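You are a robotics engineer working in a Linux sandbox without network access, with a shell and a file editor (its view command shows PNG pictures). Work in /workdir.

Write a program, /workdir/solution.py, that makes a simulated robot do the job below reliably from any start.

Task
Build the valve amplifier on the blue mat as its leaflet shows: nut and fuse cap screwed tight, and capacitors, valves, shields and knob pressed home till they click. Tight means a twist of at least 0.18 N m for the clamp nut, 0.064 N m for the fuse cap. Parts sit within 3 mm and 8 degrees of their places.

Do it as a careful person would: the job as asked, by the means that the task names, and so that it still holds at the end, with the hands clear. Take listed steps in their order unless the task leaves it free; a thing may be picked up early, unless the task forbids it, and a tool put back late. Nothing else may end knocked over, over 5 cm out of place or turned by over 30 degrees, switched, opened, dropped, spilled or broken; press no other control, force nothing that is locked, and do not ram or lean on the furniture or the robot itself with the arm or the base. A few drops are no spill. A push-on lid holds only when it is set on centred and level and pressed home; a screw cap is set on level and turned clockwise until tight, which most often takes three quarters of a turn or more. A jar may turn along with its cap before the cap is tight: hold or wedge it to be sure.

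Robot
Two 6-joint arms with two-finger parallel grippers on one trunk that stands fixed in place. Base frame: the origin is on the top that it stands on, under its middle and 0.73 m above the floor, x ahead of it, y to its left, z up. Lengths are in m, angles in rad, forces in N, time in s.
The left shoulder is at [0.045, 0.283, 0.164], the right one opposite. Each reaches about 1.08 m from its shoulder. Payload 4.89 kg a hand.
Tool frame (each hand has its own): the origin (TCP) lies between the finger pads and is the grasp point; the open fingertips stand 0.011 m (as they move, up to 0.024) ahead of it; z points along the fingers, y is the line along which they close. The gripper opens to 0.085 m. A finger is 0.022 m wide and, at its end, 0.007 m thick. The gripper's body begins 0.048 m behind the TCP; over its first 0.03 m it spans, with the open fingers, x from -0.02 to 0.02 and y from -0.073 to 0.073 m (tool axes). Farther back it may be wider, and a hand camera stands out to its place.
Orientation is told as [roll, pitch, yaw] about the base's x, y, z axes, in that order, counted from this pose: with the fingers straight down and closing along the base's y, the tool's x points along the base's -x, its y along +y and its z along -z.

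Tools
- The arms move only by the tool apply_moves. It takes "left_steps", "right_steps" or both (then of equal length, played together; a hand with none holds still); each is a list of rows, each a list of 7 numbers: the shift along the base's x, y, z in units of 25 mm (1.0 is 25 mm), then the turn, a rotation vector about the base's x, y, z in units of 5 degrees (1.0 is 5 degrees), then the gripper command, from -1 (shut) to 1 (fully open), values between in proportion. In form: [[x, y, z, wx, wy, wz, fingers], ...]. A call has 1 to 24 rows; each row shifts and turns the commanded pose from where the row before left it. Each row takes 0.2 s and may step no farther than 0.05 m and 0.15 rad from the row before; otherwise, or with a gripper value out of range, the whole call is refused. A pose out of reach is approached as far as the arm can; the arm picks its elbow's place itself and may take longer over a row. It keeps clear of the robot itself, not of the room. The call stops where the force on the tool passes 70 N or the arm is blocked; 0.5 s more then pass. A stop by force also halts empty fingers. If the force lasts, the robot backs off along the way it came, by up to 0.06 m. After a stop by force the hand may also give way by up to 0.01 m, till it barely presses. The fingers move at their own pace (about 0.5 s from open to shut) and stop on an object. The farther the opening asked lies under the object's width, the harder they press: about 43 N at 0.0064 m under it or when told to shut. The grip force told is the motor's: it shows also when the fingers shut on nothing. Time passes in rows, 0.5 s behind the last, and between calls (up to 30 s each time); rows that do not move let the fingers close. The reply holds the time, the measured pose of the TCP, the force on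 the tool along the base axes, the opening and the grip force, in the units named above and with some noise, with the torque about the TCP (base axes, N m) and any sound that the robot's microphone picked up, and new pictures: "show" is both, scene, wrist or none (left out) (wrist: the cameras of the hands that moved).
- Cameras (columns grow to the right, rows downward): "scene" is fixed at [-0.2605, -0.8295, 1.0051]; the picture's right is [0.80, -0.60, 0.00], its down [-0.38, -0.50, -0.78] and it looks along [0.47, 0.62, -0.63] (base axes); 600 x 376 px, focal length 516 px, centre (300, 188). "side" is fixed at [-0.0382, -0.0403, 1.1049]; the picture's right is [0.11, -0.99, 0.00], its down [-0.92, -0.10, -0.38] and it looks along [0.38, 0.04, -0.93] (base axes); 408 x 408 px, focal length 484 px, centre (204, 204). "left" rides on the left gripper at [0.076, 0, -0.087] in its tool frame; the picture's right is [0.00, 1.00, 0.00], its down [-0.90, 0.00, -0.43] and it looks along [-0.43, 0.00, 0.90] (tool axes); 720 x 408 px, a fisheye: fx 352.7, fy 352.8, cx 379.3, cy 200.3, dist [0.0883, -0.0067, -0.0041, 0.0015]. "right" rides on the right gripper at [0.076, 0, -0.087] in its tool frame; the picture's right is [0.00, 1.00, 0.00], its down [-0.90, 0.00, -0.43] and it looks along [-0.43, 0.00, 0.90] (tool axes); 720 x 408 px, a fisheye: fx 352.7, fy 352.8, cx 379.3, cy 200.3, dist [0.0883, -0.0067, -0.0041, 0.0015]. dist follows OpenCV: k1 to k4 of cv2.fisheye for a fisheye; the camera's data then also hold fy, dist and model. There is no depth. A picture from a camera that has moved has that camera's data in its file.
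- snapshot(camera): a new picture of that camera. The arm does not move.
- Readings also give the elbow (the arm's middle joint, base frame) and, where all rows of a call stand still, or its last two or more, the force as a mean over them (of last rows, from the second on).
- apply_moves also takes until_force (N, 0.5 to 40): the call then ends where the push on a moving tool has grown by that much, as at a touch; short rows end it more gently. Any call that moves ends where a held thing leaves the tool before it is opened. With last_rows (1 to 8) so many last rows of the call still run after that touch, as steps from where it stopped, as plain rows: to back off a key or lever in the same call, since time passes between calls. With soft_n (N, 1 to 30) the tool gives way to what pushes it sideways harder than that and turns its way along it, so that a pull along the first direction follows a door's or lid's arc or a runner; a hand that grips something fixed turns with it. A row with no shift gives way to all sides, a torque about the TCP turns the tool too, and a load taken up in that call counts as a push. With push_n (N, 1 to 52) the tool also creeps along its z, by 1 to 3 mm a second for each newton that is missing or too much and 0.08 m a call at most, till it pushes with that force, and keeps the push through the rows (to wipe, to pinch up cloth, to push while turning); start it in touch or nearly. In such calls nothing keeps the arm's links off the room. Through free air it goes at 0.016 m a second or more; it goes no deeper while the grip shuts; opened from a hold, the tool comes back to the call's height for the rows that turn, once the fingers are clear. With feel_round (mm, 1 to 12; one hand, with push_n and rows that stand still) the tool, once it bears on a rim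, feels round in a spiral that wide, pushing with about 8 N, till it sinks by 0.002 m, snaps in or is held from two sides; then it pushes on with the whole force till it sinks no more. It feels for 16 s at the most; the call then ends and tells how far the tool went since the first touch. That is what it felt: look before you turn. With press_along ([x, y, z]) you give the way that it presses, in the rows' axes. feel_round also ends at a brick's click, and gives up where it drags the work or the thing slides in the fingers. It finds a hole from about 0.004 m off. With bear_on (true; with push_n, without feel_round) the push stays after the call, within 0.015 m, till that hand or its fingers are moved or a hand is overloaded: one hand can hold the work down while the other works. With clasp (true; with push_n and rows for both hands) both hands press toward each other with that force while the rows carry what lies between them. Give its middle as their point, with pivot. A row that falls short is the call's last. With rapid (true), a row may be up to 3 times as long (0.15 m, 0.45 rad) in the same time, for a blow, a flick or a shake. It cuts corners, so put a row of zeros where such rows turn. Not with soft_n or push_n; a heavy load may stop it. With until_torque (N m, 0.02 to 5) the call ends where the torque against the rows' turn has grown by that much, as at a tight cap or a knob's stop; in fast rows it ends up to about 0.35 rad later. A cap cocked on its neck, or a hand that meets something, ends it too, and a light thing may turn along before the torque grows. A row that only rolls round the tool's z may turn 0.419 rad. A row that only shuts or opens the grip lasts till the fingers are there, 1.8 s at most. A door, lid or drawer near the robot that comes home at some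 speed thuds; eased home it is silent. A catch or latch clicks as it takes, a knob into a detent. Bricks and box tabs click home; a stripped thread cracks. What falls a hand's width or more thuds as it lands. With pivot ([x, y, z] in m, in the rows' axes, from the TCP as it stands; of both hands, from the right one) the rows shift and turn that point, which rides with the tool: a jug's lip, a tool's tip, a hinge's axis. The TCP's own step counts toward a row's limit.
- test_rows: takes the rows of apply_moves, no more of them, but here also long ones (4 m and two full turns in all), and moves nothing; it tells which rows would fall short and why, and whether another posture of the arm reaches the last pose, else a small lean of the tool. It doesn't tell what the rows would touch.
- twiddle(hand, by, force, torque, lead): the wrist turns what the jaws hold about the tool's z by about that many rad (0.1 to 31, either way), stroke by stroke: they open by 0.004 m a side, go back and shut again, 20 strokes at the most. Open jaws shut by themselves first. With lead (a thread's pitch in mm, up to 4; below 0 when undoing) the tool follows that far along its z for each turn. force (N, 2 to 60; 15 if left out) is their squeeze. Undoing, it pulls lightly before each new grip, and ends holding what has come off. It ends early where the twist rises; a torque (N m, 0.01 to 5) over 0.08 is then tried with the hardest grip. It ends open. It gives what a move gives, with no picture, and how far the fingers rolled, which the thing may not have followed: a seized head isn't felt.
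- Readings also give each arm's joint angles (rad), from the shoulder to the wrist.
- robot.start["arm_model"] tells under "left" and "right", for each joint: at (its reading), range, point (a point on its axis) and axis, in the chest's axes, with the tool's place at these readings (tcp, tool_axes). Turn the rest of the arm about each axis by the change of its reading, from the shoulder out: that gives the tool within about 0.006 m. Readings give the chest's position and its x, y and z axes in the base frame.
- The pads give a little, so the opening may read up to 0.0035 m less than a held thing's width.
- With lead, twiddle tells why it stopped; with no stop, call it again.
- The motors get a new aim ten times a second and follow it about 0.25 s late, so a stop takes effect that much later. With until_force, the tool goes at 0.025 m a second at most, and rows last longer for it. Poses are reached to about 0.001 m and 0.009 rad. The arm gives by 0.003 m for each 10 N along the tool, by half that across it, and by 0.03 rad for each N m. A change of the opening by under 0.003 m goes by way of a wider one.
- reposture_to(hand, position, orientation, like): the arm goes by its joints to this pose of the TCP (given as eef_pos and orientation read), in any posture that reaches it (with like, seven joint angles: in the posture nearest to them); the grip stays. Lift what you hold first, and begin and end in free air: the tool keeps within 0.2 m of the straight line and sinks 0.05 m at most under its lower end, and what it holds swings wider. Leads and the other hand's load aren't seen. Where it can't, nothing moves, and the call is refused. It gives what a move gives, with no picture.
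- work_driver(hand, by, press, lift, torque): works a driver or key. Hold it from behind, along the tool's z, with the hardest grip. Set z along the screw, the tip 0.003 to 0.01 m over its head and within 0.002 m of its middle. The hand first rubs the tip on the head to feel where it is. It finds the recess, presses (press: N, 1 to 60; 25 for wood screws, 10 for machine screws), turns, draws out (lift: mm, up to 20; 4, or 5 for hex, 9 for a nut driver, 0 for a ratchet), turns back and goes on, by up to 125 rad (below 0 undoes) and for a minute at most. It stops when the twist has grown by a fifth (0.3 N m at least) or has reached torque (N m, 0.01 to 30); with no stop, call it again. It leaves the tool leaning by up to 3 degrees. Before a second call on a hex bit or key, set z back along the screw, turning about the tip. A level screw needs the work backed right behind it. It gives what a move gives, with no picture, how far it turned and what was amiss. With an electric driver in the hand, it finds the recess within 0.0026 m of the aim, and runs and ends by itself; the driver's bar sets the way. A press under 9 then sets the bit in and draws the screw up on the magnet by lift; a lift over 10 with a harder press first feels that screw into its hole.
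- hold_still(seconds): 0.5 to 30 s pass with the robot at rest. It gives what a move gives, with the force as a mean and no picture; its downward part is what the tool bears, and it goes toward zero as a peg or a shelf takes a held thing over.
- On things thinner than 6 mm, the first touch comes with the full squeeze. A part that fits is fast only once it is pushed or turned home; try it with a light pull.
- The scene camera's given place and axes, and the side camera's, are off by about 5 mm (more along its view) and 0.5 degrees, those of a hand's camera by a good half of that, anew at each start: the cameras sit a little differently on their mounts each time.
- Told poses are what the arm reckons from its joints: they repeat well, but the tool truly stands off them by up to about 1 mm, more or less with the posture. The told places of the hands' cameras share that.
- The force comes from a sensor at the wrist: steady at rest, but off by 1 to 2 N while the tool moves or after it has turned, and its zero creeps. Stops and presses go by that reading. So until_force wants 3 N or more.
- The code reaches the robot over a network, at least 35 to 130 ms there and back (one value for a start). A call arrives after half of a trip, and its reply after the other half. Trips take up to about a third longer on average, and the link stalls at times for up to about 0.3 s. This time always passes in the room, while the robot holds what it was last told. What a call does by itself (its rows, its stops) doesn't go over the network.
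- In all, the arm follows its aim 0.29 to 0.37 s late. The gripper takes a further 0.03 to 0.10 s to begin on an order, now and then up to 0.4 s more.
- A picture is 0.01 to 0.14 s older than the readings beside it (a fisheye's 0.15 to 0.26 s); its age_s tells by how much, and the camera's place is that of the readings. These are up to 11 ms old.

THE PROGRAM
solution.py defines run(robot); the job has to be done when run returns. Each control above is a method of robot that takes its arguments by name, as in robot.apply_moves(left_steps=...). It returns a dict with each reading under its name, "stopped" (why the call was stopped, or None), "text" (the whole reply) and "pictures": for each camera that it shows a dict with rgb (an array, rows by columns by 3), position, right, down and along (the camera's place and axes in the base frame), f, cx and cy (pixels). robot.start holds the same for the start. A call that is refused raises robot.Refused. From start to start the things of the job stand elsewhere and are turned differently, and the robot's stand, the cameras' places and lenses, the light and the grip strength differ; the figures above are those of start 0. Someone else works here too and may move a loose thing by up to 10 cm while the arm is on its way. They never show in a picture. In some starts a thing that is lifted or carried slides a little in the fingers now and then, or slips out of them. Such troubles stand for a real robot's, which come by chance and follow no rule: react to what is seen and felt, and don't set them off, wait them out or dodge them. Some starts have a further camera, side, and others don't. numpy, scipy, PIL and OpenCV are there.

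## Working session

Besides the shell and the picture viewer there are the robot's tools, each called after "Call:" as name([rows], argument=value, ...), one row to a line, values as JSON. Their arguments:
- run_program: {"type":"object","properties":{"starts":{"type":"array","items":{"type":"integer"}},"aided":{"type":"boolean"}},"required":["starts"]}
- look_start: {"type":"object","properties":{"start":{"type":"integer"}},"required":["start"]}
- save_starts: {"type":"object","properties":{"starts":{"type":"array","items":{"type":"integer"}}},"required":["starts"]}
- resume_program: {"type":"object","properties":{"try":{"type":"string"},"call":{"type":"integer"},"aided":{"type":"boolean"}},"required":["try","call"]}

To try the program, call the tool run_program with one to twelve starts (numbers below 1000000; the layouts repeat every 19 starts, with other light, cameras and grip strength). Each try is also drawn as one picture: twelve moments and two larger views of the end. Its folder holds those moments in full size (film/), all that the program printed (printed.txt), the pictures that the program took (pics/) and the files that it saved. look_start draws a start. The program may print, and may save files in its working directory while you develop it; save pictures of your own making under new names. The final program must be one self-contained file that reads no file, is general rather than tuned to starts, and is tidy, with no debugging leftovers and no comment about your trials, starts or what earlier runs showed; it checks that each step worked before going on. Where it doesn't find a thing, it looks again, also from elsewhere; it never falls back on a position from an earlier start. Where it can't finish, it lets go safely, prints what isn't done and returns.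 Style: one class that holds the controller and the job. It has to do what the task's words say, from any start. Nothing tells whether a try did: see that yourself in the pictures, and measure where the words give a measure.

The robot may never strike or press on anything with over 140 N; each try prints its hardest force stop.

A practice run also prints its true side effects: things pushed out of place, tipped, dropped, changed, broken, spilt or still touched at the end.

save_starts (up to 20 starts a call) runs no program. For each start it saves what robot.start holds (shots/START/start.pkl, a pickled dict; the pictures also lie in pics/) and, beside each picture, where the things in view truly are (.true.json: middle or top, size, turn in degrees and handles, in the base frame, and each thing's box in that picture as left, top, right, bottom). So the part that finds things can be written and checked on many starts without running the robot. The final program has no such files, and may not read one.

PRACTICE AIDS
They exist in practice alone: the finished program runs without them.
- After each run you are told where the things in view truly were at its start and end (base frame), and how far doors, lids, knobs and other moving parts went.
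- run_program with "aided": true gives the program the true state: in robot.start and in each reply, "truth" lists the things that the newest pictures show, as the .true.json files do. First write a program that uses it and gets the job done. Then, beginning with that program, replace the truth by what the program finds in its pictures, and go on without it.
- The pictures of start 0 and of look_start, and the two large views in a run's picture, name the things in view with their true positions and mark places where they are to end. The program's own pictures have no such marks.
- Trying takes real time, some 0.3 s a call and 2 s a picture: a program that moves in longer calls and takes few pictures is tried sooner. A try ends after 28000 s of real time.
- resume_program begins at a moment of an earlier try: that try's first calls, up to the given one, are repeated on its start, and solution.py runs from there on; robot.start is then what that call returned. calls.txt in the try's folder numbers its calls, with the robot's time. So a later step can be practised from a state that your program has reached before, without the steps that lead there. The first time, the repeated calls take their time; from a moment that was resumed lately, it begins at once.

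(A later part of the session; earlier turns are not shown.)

```bash
cd /workdir; cat dev/log.py; cat dev/build.sh; cat dev/ed.py; ls dev
```

```text
import pickle, time, traceback
np.set_printoptions(precision=1, suppress=True, linewidth=200)
TRUE={'ring transformer':'transformer','clamp dish':'dish','clamp nut':'nut','cartridge fuse':'fuse','fuse cap':'fuse cap','can capacitor':'capacitor','small valve':'small valve','valve shield':'shield','large valve':'large valve','volume knob':'knob'}
LOG=open('log.txt','w'); VIEWS=[]; STATES={}; TRACE=[]
def lean_of(a): return np.degrees(np.arccos(np.clip(abs(a[2]),0,1)))
def hs(h): return '(x%.1f z%.1f a%.1f)'%(1e3*h.foot[0],1e3*h.foot[2],np.degrees(np.arctan2(h.axis[0],-h.axis[2]))) if h else 'None'
class Spy:
    def __init__(s,r): s.r=r; s.start=r.start; s.Refused=r.Refused; s.n=0; s.truth=[]
    def __getattr__(s,name):
        def f(**k):
            r=getattr(s.r,name)(**k); s.n+=1; s.last=(name,{a:b for a,b in k.items() if 'steps' not in a and a not in('press_along','hand')}); s.hand=k.get('hand') or ('left' if 'left_steps' in k else 'right')
            s.truth=r.get('truth') or s.truth
            TRACE.append(dict(n=s.n,name=name,args=s.last[1],hand=s.hand,r={a:b for a,b in r.items() if a not in('pictures','text')}))
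            return r
        return f
class L(AmplifierBuilder):
    def p(b,*a): print('%d %.0f'%(b.robot.n,b.reading['clock']),*a,file=LOG,flush=True)
    def true(b,part):
        T=[t for t in b.robot.truth if TRUE.get(t['name'])==part.kind.name]
        if not T: return 'notruth'
        t=min(T,key=lambda t:np.linalg.norm(middle_of(part)-t['centre'])); return 'err %s tilt %.0f/%s'%((middle_of(part)-t['centre'])*1e3,lean_of(part.axis),t['tilt'])
    def note(b,r):
        st=super().note(r); h=b.robot.hand; name,k=b.robot.last
        if st or r.get('heard') or 'push_n' in k or name=='twiddle':
            s=(st or '').replace('the force on the tool changed by as much as was asked','FORCE').replace('it sank and bears again, or is held from two sides','SANK').replace('the twist at the wrist rose to the torque asked for','TORQUE').split('; the commanded')[0].split('hand): ')[-1]
            ex=' togo %.1f off %s'%(1e3*b.to_go(h,b.tg),1e3*(carried(b.held[h],b.pose(h)).foot-b.tg.foot)[:2]) if b.held[h] and getattr(b,'tg',None) else ' at %s'%(1e3*b.pose(h)[:3])
            if name=='twiddle': ex+=' roll %.2f rolled %s/%s T%.2f'%(r[h+'_joint angles'][6],r.get('fingers rolled'),r.get('strokes'),r[h+'_wrist_torque'][2])
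            b.p('   ',' '.join('%s=%.3g'%i for i in k.items()),'->',s,ex,'F',np.array(r[h+'_wrist_force']),'w%.1f'%(1e3*b.opening(h)),('HEARD %s'%r['heard']) if r.get('heard') else '')
        return st
    def state(b): return pickle.dumps({k:v for k,v in vars(b).items() if k not in('robot','reading','clutter')})
    def snap(b,h):
        v=super().snap(h); v.n=len(VIEWS)
        VIEWS.append(dict({k:x for k,x in vars(v).items() if k.startswith('told') or k in('hand','pose','opening','idle_pose')},truth=b.robot.truth,call=b.robot.n,
            tag='/'.join(f.name for f in traceback.extract_stack() if f.name in('survey','pick_up','install','set_down','verify','find_bench','look_at','examine')),held=b.held[h] and (b.held[h].kind.name,b.held[h].foot,b.held[h].axis),
            mount=b.mount[h].copy(),white=b.white[h].copy(),parts=[(p.kind.name,p.foot,p.axis) for p in b.parts],chassis=b.chassis and (b.chassis.foot,b.chassis.axes,b.chassis.fixtures)))
        return v
    def travel(b,h,g):
        r=super().travel(h,g)
        if not r: b.p('NOTRAVEL',h,np.round(b.aimed[h],2).tolist(),np.round(g,2).tolist())
        return r
    def survey(b,*a,**k):
        t=time.process_time(); r=super().survey(*a,**k); b.p('SURVEY',r,'cpu %.0f'%(time.process_time()-t),'; '.join('%s %s %.0f s%.2f'%(p.kind.name,np.rint(p.foot[:2]*1e3).astype(int),lean_of(p.axis),getattr(p,'score',0)) for p in b.parts)); return r
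    def locate(b,views,part):
        t=time.process_time(); n=len(b.parts); r=super().locate(views,part)
        b.p('  locate v',[v.n for v in views],'GONE' if r is None else 'moved %s s%.2f %s'%((r.foot-part.foot)*1e3,r.score,b.true(r)),'cpu %.0f'%(time.process_time()-t),'NEW %s'%[(p.kind.name,p.foot*1e3) for p in b.parts[n:]] if len(b.parts)>n else ''); return r
    def check_chassis(b,v):
        o=b.chassis; r=super().check_chassis(v); T=[t for t in b.robot.truth if 'chassis' in t['name']]
        b.p('  chassis v',v.n,r,'moved',(b.chassis.foot-o.foot)[:2]*1e3,'s%.2f'%outline_score([v],b.chassis),'err',T and (b.chassis.foot-T[0]['centre'])[:2]*1e3,'hold',v.load and b.true(v.load[0])); return r
    def examine(b,g):
        n=len(VIEWS); r=super().examine(g); b.p('  examine v',n,len(VIEWS)-n,g.kind.name,g.foot*1e3,'%.0f s%.2f ->'%(lean_of(g.axis),g.score),r.foot*1e3,'s%.2f'%r.score,b.true(r)); return r
    def press_on(b,seat):
        b.tg=None; super().press_on(seat); b.p('  PRESSED',seat.fixture,b.heard,seat.done)
    def follow(b,h,poses,**k):
        r=super().follow(h,poses,**k); e=wrap(b.aimed[h]-poses[-1])*1e3
        if not r and 'push_n' not in k and (np.abs(e[:3]).max()>1.0 or np.abs(e[3:]).max()>10): b.p('    drift',h,e)
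        return r
    def pick_up(b,part,plan):
        b.tg=None; b.p('PICK',part.kind.name,part.foot*1e3,plan.hand,'direct' if plan.direct else 'DETOUR',hs(plan.hold),'risk %.1f'%plan.risk)
        r=super().pick_up(part,plan); b.p('  picked' if r else '  PICKFAIL','w%.1f g%.0f'%(1e3*b.opening(plan.hand),b.reading[plan.hand+'_grip_force'])); return r
    def set_down(b,h):
        b.tg=None; r=super().set_down(h); b.p('  setdown',r.foot*1e3 if r else 'FAIL',r and r.axis); return r
    def install(b,h,seat):
        b.tg=mounted(b.chassis,seat.fixture); r=super().install(h,seat); b.tg=None; b.p('  INSTALLED' if seat.done else '  MISFIT',seat.fixture); return r
    def work_on(b,*a):
        STATES[b.robot.n]=(b.state(),b.clutter); return super().work_on(*a)
    def clear_chassis(b):
        STATES[b.robot.n]=(b.state(),b.clutter); return super().clear_chassis()
def run(robot):
    b=L(Spy(robot))
    try: b.run()
    except Exception: b.p('CRASH',traceback.format_exc()); print(traceback.format_exc()[-600:])
    pickle.dump(dict(trace=TRACE,views=VIEWS,states=STATES,end=(b.state(),b.clutter),start={k:v for k,v in robot.start.items() if k!='pictures'}),open('log.pkl','wb'))
    print('cpu %.0f'%time.process_time())
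#!/bin/bash
cd /workdir; cat dev/src/*.py > dev/core.py; cat dev/core.py "$@" > solution.py; python3 -c "import ast;ast.parse(open('solution.py').read())"
import re,glob
def rep(old,new,count=1):
    hits=[f for f in glob.glob('/workdir/dev/src/*.py') if old in open(f).read()]
    n=sum(open(f).read().count(old) for f in hits)
    assert n==count or (count==0 and n),(n,old)
    for f in hits: s=open(f).read(); open(f,'w').write(s.replace(old,new))
def fn(name,new):
    """replace whole def (function or method) by new text ('' deletes)"""
    hit=0
    for f in glob.glob('/workdir/dev/src/*.py'):
        L=open(f).read().split('\n')
        ind_new=len(new.lstrip('\n'))-len(new.lstrip()) if new.strip() else None
        for i,l in enumerate(L):
            m=re.match(r'( *)def '+name+r'\(',l)
            if m and len(m.group(1))<=4 and (ind_new is None or ind_new==len(m.group(1))):
                ind=len(m.group(1)); j=i+1
                while j<len(L) and (not L[j].strip() or len(L[j])-len(L[j].lstrip())>ind): j+=1
                if new.strip():
                    while not L[j-1].strip(): j-=1
                L[i:j]=new.strip('\n').split('\n') if new.strip() else []; open(f,'w').write('\n'.join(L)); hit+=1; break
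    assert hit==1,(name,hit)
aid.py
ba.pkl
ba.py
base0.py
build.sh
cal.pkl
cam.py
collect.py
core.py
data.py
e1.py
e2.py
e3.py
e4.py
e5.py
e6.py
ed.py
fake.py
log.py
lying.pkl
m1.py
m2.py
m3.py
mont.py
probe.pkl
refine.py
refine2.py
rl.py
scene20.pkl
scene21.pkl
scene22.pkl
scene23.pkl
scene24.pkl
scene26.pkl
scene27.pkl
scene28.pkl
scene29.pkl
scene31.pkl
scene32.pkl
scene34.pkl
scene36.pkl
scene37.pkl
show.sh
src
t1.py
t2.py
t3.py
t4.py
t5.py
t6.py
t7.py
t8.py
tc.py
tr.py
v3.py
```

```bash
cd /workdir; dev/build.sh dev/log.py; free -m; df -h /workdir | tail -1; du -sh runs
```

```text
               total        used        free      shared  buff/cache   available
Mem:            3984         363        3334          13         511        3621
Swap:              0           0           0
/dev/vda        252G  3.0G   79G   4% /
1.6G	runs
```

Call:
run_program(starts=[61,62,64,66,67,70,72,74], aided=true)

```text
start 61: the program ran to its end; ended at 1284 s after 486 calls; force stops 0; side effects: none; picture: runs/022_start61/film.png
truly, at the start (base frame, m): amplifier chassis middle [0.241, -0.005, 0.046], turned -90.0 degrees; ring transformer middle [0.392, 0.337, 0.014], turned 125.0 degrees; clamp dish middle [0.22, 0.325, 0.005], turned -138.0 degrees; cartridge fuse middle [0.381, -0.115, 0.022], turned -90.0 degrees; clamp nut middle [0.163, 0.175, 0.012], turned 3.0 degrees; fuse cap middle [0.328, -0.091, 0.013], turned -161.0 degrees; can capacitor middle [0.141, -0.214, 0.022], turned -163.0 degrees; can capacitor middle [0.114, -0.034, 0.021], turned -119.0 degrees; small valve middle [0.09, 0.074, 0.026], turned 158.0 degrees; small valve middle [0.429, -0.162, 0.028], turned -94.0 degrees; valve shield middle [0.319, -0.183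, 0.024], turned -42.0 degrees; valve shield middle [0.221, -0.231, 0.024], turned -16.0 degrees; large valve middle [0.331, -0.041, 0.016], turned -24.0 degrees; large valve middle [0.102, -0.116, 0.037], turned -30.0 degrees; volume knob middle [0.359, 0.193, 0.011], turned 17.0 degrees; amplifier leaflet middle [0.578, 0.018, 0.133], turned -90.0 degrees
truly, at the end (base frame, m): amplifier chassis middle [0.241, -0.005, 0.046], turned -90.0 degrees; ring transformer middle [0.271, -0.017, 0.061], turned 109.0 degrees; clamp dish middle [0.271, -0.016, 0.079], turned -161.0 degrees; clamp nut middle [0.271, -0.017, 0.088], turned -86.0 degrees; fuse cap middle [0.328, -0.091, 0.013], turned -161.0 degrees; can capacitor middle [0.141, -0.214, 0.022], turned -163.0 degrees; can capacitor middle [0.114, -0.034, 0.021], turned -119.0 degrees; small valve middle [0.09, 0.074, 0.026], turned 158.0 degrees; small valve middle [0.429, -0.162, 0.028], turned -94.0 degrees; valve shield middle [0.319, -0.183, 0.024], turned -42.0 degrees; valve shield middle [0.221, -0.231, 0.024], turned -16.0 degrees; large valve middle [0.331, -0.041, 0.016], turned -23.0 degrees; large valve middle [0.102, -0.116, 0.037], turned -30.0 degrees; volume knob middle [0.359, 0.193, 0.011], turned 17.0 degrees
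Not fitted: fuse cap, capacitor, capacitor, small valve, small valve, shield, shield, large valve, large valve, knob
cpu 284

start 62: the program ran to its end; ended at 1156 s after 480 calls; force stops 0; side effects: none; picture: runs/022_start62/film.png
truly, at the start (base frame, m): amplifier chassis middle [0.241, 0.145, 0.046], turned -90.0 degrees; ring transformer middle [0.098, 0.157, 0.014], turned -55.0 degrees; clamp dish middle [0.346, 0.348, 0.007], turned -97.0 degrees; cartridge fuse middle [0.381, 0.035, 0.022], turned -90.0 degrees; clamp nut middle [0.197, 0.387, 0.012], turned -114.0 degrees; fuse cap middle [0.418, -0.022, 0.015], turned -72.0 degrees; can capacitor middle [0.309, -0.147, 0.023], turned 18.0 degrees; can capacitor middle [-0.027, 0.08, 0.021], turned -137.0 degrees; small valve middle [0.346, 0.252, 0.028], turned 50.0 degrees; small valve middle [0.219, 0.338, 0.028], turned -126.0 degrees; valve shield middle [0.085, 0.004, 0.022], turned 161.0 degrees; valve shield middle [0.22, -0.079, 0.024], turned -7.0 degrees; large valve middle [0.279, 0.377, 0.039], turned -132.0 degrees; large valve middle [0.298, 0.472, 0.037], turned -57.0 degrees; volume knob middle [0.429, 0.27, 0.011], turned -106.0 degrees; amplifier leaflet middle [0.576, 0.124, 0.133], turned -92.0 degrees
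truly, at the end (base frame, m): amplifier chassis middle [0.24, 0.145, 0.046], turned -90.0 degrees; ring transformer middle [0.27, 0.133, 0.061], turned -31.0 degrees; clamp dish middle [0.27, 0.133, 0.079], turned -75.0 degrees; cartridge fuse middle [0.275, 0.045, 0.063], turned -166.0 degrees; clamp nut middle [0.27, 0.133, 0.088], turned 128.0 degrees; fuse cap middle [0.275, 0.045, 0.07], turned -105.0 degrees; can capacitor middle [0.278, 0.255, 0.068], turned 44.0 degrees; can capacitor middle [0.278, 0.207, 0.068], turned -125.0 degrees; small valve middle [0.207, 0.195, 0.073], turned 9.0 degrees; small valve middle [0.207, 0.095, 0.073], turned -131.0 degrees; valve shield middle [0.207, 0.195, 0.069], turned -167.0 degrees; valve shield middle [0.207, 0.095, 0.069], turned 13.0 degrees; large valve middle [0.207, 0.251, 0.084], turned -75.0 degrees; large valve middle [0.207, 0.039, 0.084], turned -155.0 degrees; volume knob middle [0.2, 0.145, 0.059], turned -168.0 degrees
The amplifier is built.
cpu 74

start 64: the program ran to its end; ended at 1170 s after 506 calls; force stops 0; side effects: none; picture: runs/022_start64/film.png
truly, at the start (base frame, m): amplifier chassis middle [0.241, -0.005, 0.046], turned -90.0 degrees; ring transformer middle [0.154, 0.329, 0.014], turned 20.0 degrees; clamp dish middle [0.291, 0.187, 0.007], turned -21.0 degrees; cartridge fuse middle [0.381, -0.115, 0.022], turned -90.0 degrees; clamp nut middle [0.386, 0.182, 0.012], turned 12.0 degrees; fuse cap middle [0.041, -0.066, 0.013], turned 155.0 degrees; can capacitor middle [0.302, -0.242, 0.023], turned 77.0 degrees; can capacitor middle [0.231, -0.203, 0.023], turned 147.0 degrees; small valve middle [0.334, -0.276, 0.012], turned -18.0 degrees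; small valve middle [0.408, -0.219, 0.028], turned 105.0 degrees; valve shield middle [-0.014, -0.108, 0.022], turned 130.0 degrees; valve shield middle [0.292, -0.183, 0.024], turned 113.0 degrees; large valve middle [0.191, 0.226, 0.039], turned 169.0 degrees; large valve middle [0.099, 0.028, 0.037], turned 89.0 degrees; volume knob middle [0.341, -0.031, 0.011], turned -2.0 degrees; amplifier leaflet middle [0.578, 0.016, 0.133], turned -90.0 degrees
truly, at the end (base frame, m): amplifier chassis middle [0.24, -0.005, 0.046], turned -90.0 degrees; ring transformer middle [0.27, -0.018, 0.061], turned -70.0 degrees; clamp dish middle [0.271, -0.017, 0.079], turned -57.0 degrees; cartridge fuse middle [0.275, -0.105, 0.063], turned -102.0 degrees; clamp nut middle [0.27, -0.017, 0.088], turned -93.0 degrees; fuse cap middle [0.275, -0.105, 0.07], turned 30.0 degrees; can capacitor middle [0.279, 0.057, 0.068], turned 150.0 degrees; can capacitor middle [0.279, 0.105, 0.068], turned 176.0 degrees; small valve middle [0.207, -0.055, 0.073], turned 146.0 degrees; small valve middle [0.208, 0.045, 0.073], turned 151.0 degrees; valve shield middle [0.208, 0.045, 0.069], turned 110.0 degrees; valve shield middle [0.207, -0.055, 0.069], turned 87.0 degrees; large valve middle [0.207, -0.111, 0.084], turned 157.0 degrees; large valve middle [0.208, 0.101, 0.084], turned 121.0 degrees; volume knob middle [0.2, -0.005, 0.059], turned 68.0 degrees
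The amplifier is built.
cpu 116

start 66: the program ran to its end; ended at 1590 s after 715 calls; force stops 0; side effects: none; picture: runs/022_start66/film.png
truly, at the start (base frame, m): amplifier chassis middle [0.241, -0.005, 0.046], turned -90.0 degrees; ring transformer middle [0.094, 0.258, 0.014], turned 137.0 degrees; clamp dish middle [0.283, 0.21, 0.007], turned -54.0 degrees; cartridge fuse middle [0.381, -0.115, 0.022], turned -90.0 degrees; clamp nut middle [0.337, 0.111, 0.012], turned 107.0 degrees; fuse cap middle [0.469, -0.303, 0.015], turned 132.0 degrees; can capacitor middle [0.274, -0.193, 0.023], turned -40.0 degrees; can capacitor middle [0.086, -0.007, 0.021], turned -18.0 degrees; small valve middle [0.163, -0.207, 0.028], turned -112.0 degrees; small valve middle [0.212, -0.318, 0.012], turned 178.0 degrees; valve shield middle [0.16, -0.292, 0.023], turned 159.0 degrees; valve shield middle [0.139, -0.019, 0.023], turned 88.0 degrees; large valve middle [0.374, -0.172, 0.039], turned 178.0 degrees; large valve middle [0.363, 0.308, 0.037], turned -43.0 degrees; volume knob middle [0.429, -0.23, 0.011], turned 74.0 degrees; keypad leaflet middle [0.58, -0.57, 0.133], turned -90.0 degrees
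truly, at the end (base frame, m): amplifier chassis middle [0.241, -0.006, 0.046], turned -90.0 degrees; ring transformer middle [0.27, -0.017, 0.061], turned 97.0 degrees; clamp dish middle [0.271, -0.018, 0.079], turned -68.0 degrees; clamp nut middle [0.271, -0.018, 0.088], turned -15.0 degrees; fuse cap middle [0.276, -0.106, 0.07], turned 164.0 degrees; can capacitor middle [0.279, 0.104, 0.068], turned -11.0 degrees; can capacitor middle [0.279, 0.056, 0.068], turned 40.0 degrees; small valve middle [0.208, 0.044, 0.073], turned -85.0 degrees; small valve middle [0.208, -0.056, 0.073], turned -151.0 degrees; valve shield middle [0.208, 0.044, 0.069], turned -130.0 degrees; valve shield middle [0.208, -0.056, 0.069], turned 25.0 degrees; large valve middle [0.208, 0.1, 0.084], turned -125.0 degrees; large valve middle [0.208, -0.112, 0.084], turned -49.0 degrees; volume knob middle [0.201, -0.006, 0.059], turned 120.0 degrees
The amplifier is built.
cpu 168

start 67: the program ran to its end; ended at 1216 s after 496 calls; force stops 0; side effects: none; picture: runs/022_start67/film.png
truly, at the start (base frame, m): amplifier chassis middle [0.3, -0.079, 0.046], turned -88.0 degrees; ring transformer middle [0.106, -0.039, 0.014], turned -144.0 degrees; clamp dish middle [0.477, 0.262, 0.005], turned -176.0 degrees; cartridge fuse middle [0.431, -0.165, 0.022], turned -90.0 degrees; clamp nut middle [0.383, 0.12, 0.012], turned 141.0 degrees; fuse cap middle [0.427, -0.346, 0.015], turned -41.0 degrees; can capacitor middle [0.468, -0.203, 0.023], turned 15.0 degrees; can capacitor middle [0.354, -0.278, 0.023], turned 96.0 degrees; small valve middle [0.442, 0.189, 0.028], turned -165.0 degrees; small valve middle [0.386, -0.103, 0.026], turned 52.0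 degrees; valve shield middle [0.411, -0.226, 0.024], turned 4.0 degrees; valve shield middle [0.19, -0.141, 0.023], turned -75.0 degrees; large valve middle [0.248, 0.157, 0.039], turned 101.0 degrees; large valve middle [0.448, -0.288, 0.039], turned -86.0 degrees; volume knob middle [0.481, -0.021, 0.011], turned -86.0 degrees; amplifier leaflet middle [0.627, -0.134, 0.133], turned -88.0 degrees
truly, at the end (base frame, m): amplifier chassis middle [0.299, -0.08, 0.046], turned -88.0 degrees; ring transformer middle [0.329, -0.091, 0.061], turned 147.0 degrees; clamp dish middle [0.329, -0.09, 0.079], turned -173.0 degrees; clamp nut middle [0.329, -0.091, 0.088], turned 29.0 degrees; fuse cap middle [0.336, -0.179, 0.07], turned -50.0 degrees; can capacitor middle [0.334, 0.031, 0.068], turned 116.0 degrees; can capacitor middle [0.335, -0.017, 0.068], turned 133.0 degrees; small valve middle [0.265, -0.031, 0.073], turned 175.0 degrees; small valve middle [0.267, -0.131, 0.073], turned 85.0 degrees; valve shield middle [0.265, -0.031, 0.069], turned 100.0 degrees; valve shield middle [0.267, -0.131, 0.069], turned -37.0 degrees; large valve middle [0.263, 0.025, 0.084], turned 93.0 degrees; large valve middle [0.269, -0.187, 0.084], turned -31.0 degrees; volume knob middle [0.259, -0.081, 0.059], turned 0.0 degrees
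The amplifier is built.
cpu 138

start 70: the program ran to its end; ended at 1121 s after 456 calls; force stops 0; side effects: none; picture: runs/022_start70/film.png
truly, at the start (base frame, m): amplifier chassis middle [0.295, 0.019, 0.046], turned -88.0 degrees; ring transformer middle [0.118, 0.114, 0.014], turned 170.0 degrees; clamp dish middle [0.277, 0.384, 0.005], turned -118.0 degrees; cartridge fuse middle [0.431, -0.065, 0.022], turned -90.0 degrees; clamp nut middle [0.04, 0.178, 0.01], turned -13.0 degrees; fuse cap middle [0.15, -0.012, 0.013], turned -134.0 degrees; can capacitor middle [0.185, 0.044, 0.021], turned 175.0 degrees; can capacitor middle [0.489, -0.112, 0.023], turned -21.0 degrees; small valve middle [0.385, 0.095, 0.012], turned -96.0 degrees; small valve middle [0.235, -0.175, 0.028], turned -63.0 degrees; valve shield middle [0.414, -0.158, 0.024], turned 0.0 degrees; valve shield middle [0.353, -0.248, 0.024], turned 127.0 degrees; large valve middle [0.431, 0.243, 0.039], turned -12.0 degrees; large valve middle [0.361, 0.371, 0.037], turned 25.0 degrees; volume knob middle [0.481, -0.187, 0.011], turned -98.0 degrees; amplifier leaflet middle [0.639, 0.069, 0.133], turned -90.0 degrees
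truly, at the end (base frame, m): amplifier chassis middle [0.294, 0.019, 0.046], turned -88.0 degrees; ring transformer middle [0.324, 0.009, 0.061], turned 178.0 degrees; clamp dish middle [0.324, 0.008, 0.079], turned -118.0 degrees; cartridge fuse middle [0.332, -0.08, 0.063], turned -116.0 degrees; clamp nut middle [0.324, 0.008, 0.088], turned -96.0 degrees; fuse cap middle [0.332, -0.08, 0.07], turned 101.0 degrees; can capacitor middle [0.329, 0.13, 0.068], turned -167.0 degrees; can capacitor middle [0.33, 0.082, 0.068], turned 15.0 degrees; small valve middle [0.262, -0.032, 0.073], turned 89.0 degrees; small valve middle [0.259, 0.068, 0.073], turned -71.0 degrees; valve shield middle [0.259, 0.068, 0.069], turned 2.0 degrees; valve shield middle [0.262, -0.032, 0.069], turned 138.0 degrees; large valve middle [0.258, 0.124, 0.084], turned -57.0 degrees; large valve middle [0.264, -0.088, 0.084], turned -39.0 degrees; volume knob middle [0.254, 0.018, 0.059], turned -130.0 degrees
The amplifier is built.
cpu 115

start 72: the program ran to its end; ended at 359 s after 163 calls; force stops 0; side effects: none; picture: runs/022_start72/film.png
truly, at the start (base frame, m): amplifier chassis middle [0.204, -0.062, 0.045], turned 87.0 degrees; ring transformer middle [0.348, 0.222, 0.016], turned 166.0 degrees; clamp dish middle [0.114, 0.207, 0.005], turned 102.0 degrees; cartridge fuse middle [0.431, -0.165, 0.022], turned -90.0 degrees; clamp nut middle [0.259, 0.138, 0.012], turned -52.0 degrees; fuse cap middle [0.149, -0.287, 0.013], turned -159.0 degrees; can capacitor middle [0.361, 0.027, 0.023], turned 74.0 degrees; can capacitor middle [0.334, -0.121, 0.023], turned -58.0 degrees; small valve middle [0.453, -0.269, 0.028], turned -122.0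 degrees; small valve middle [0.47, 0.175, 0.028], turned 77.0 degrees; valve shield middle [0.402, -0.222, 0.024], turned -177.0 degrees; valve shield middle [0.348, -0.183, 0.024], turned -103.0 degrees; large valve middle [0.41, 0.264, 0.014], turned -171.0 degrees; large valve middle [0.225, 0.196, 0.039], turned 166.0 degrees; volume knob middle [0.343, -0.298, 0.011], turned 56.0 degrees; amplifier leaflet middle [0.618, -0.041, 0.133], turned -90.0 degrees
truly, at the end (base frame, m): amplifier chassis middle [0.204, -0.062, 0.045], turned 88.0 degrees; ring transformer middle [0.175, -0.049, 0.06], turned 94.0 degrees; clamp dish middle [0.289, -0.128, 0.024], turned -9.0 degrees; cartridge fuse middle [0.431, -0.165, 0.022], turned -90.0 degrees; clamp nut middle [0.259, 0.138, 0.012], turned -52.0 degrees; fuse cap middle [0.149, -0.287, 0.013], turned -159.0 degrees; can capacitor middle [0.361, 0.027, 0.023], turned 74.0 degrees; can capacitor middle [0.334, -0.121, 0.023], turned -58.0 degrees; small valve middle [0.453, -0.269, 0.028], turned -122.0 degrees; small valve middle [0.47, 0.175, 0.028], turned 77.0 degrees; valve shield middle [0.402, -0.222, 0.024], turned -177.0 degrees; valve shield middle [0.348, -0.183, 0.024], turned -103.0 degrees; large valve middle [0.41, 0.264, 0.014], turned -171.0 degrees; large valve middle [0.225, 0.196, 0.039], turned 166.0 degrees; volume knob middle [0.343, -0.298, 0.011], turned 56.0 degrees
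kind, places, TILTS, 4))]
               ~~~~~~~~~~~^^^^^^^^^^^^^
  File "solution.py", line 1125, in settle
    level = fitted(part, 0.0003, 0.001)
  File "solution.py", line 1119, in fitted
    guess, = self.fit(views, [guess], [np.array([0.005, 0.005, sink, tip, tip, 0.2])], reaches)
             ~~~~~~~~^^^^^^^^^^^^^^^^^^^^^^^^^^^^^^^^^^^^^^^^^^^^^^^^^^^^^^^^^^^^^^^^^^^^^^^^^^
  File "solution.py", line 994, in fit
    rows, offsets, worth, span = (np.concatenate(column) for column in zip(*matches))
    ^^^^^^^^^^^^^^^^^^^^^^^^^^
ValueError: not enough values to unpack (expected 4, got 0)

cpu 129

start 74: the program ran to its end; ended at 1199 s after 479 calls; force stops 0; side effects: none; picture: runs/022_start74/film.png
truly, at the start (base frame, m): amplifier chassis middle [0.287, 0.126, 0.046], turned -89.0 degrees; ring transformer middle [0.297, 0.495, 0.014], turned -76.0 degrees; clamp dish middle [0.141, 0.276, 0.005], turned -62.0 degrees; cartridge fuse middle [0.431, 0.035, 0.022], turned -90.0 degrees; clamp nut middle [0.374, 0.326, 0.012], turned -169.0 degrees; fuse cap middle [0.474, -0.024, 0.015], turned -101.0 degrees; can capacitor middle [0.226, -0.145, 0.023], turned 36.0 degrees; can capacitor middle [0.357, -0.149, 0.023], turned 130.0 degrees; small valve middle [0.385, 0.451, 0.01], turned 174.0 degrees; small valve middle [0.493, 0.236, 0.028], turned 143.0 degrees; valve shield middle [0.168, -0.064, 0.022], turned 53.0 degrees; valve shield middle [0.139, 0.089, 0.022], turned -64.0 degrees; large valve middle [0.468, 0.027, 0.039], turned 28.0 degrees; large valve middle [0.396, 0.211, 0.039], turned 149.0 degrees; volume knob middle [0.289, -0.082, 0.011], turned -173.0 degrees; amplifier leaflet middle [0.636, 0.247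, 0.133], turned -89.0 degrees
truly, at the end (base frame, m): amplifier chassis middle [0.286, 0.126, 0.046], turned -89.0 degrees; ring transformer middle [0.316, 0.114, 0.061], turned 127.0 degrees; clamp dish middle [0.316, 0.114, 0.079], turned -82.0 degrees; cartridge fuse middle [0.323, 0.026, 0.063], turned -63.0 degrees; clamp nut middle [0.316, 0.114, 0.088], turned 152.0 degrees; fuse cap middle [0.323, 0.026, 0.07], turned -175.0 degrees; can capacitor middle [0.322, 0.236, 0.068], turned 46.0 degrees; can capacitor middle [0.323, 0.188, 0.068], turned -134.0 degrees; small valve middle [0.254, 0.075, 0.073], turned -122.0 degrees; small valve middle [0.252, 0.175, 0.073], turned -175.0 degrees; valve shield middle [0.252, 0.175, 0.069], turned 84.0 degrees; valve shield middle [0.254, 0.075, 0.069], turned -40.0 degrees; large valve middle [0.251, 0.231, 0.084], turned 8.0 degrees; large valve middle [0.255, 0.019, 0.084], turned 113.0 degrees; volume knob middle [0.246, 0.125, 0.059], turned 165.0 degrees
The amplifier is built.
cpu 118
```

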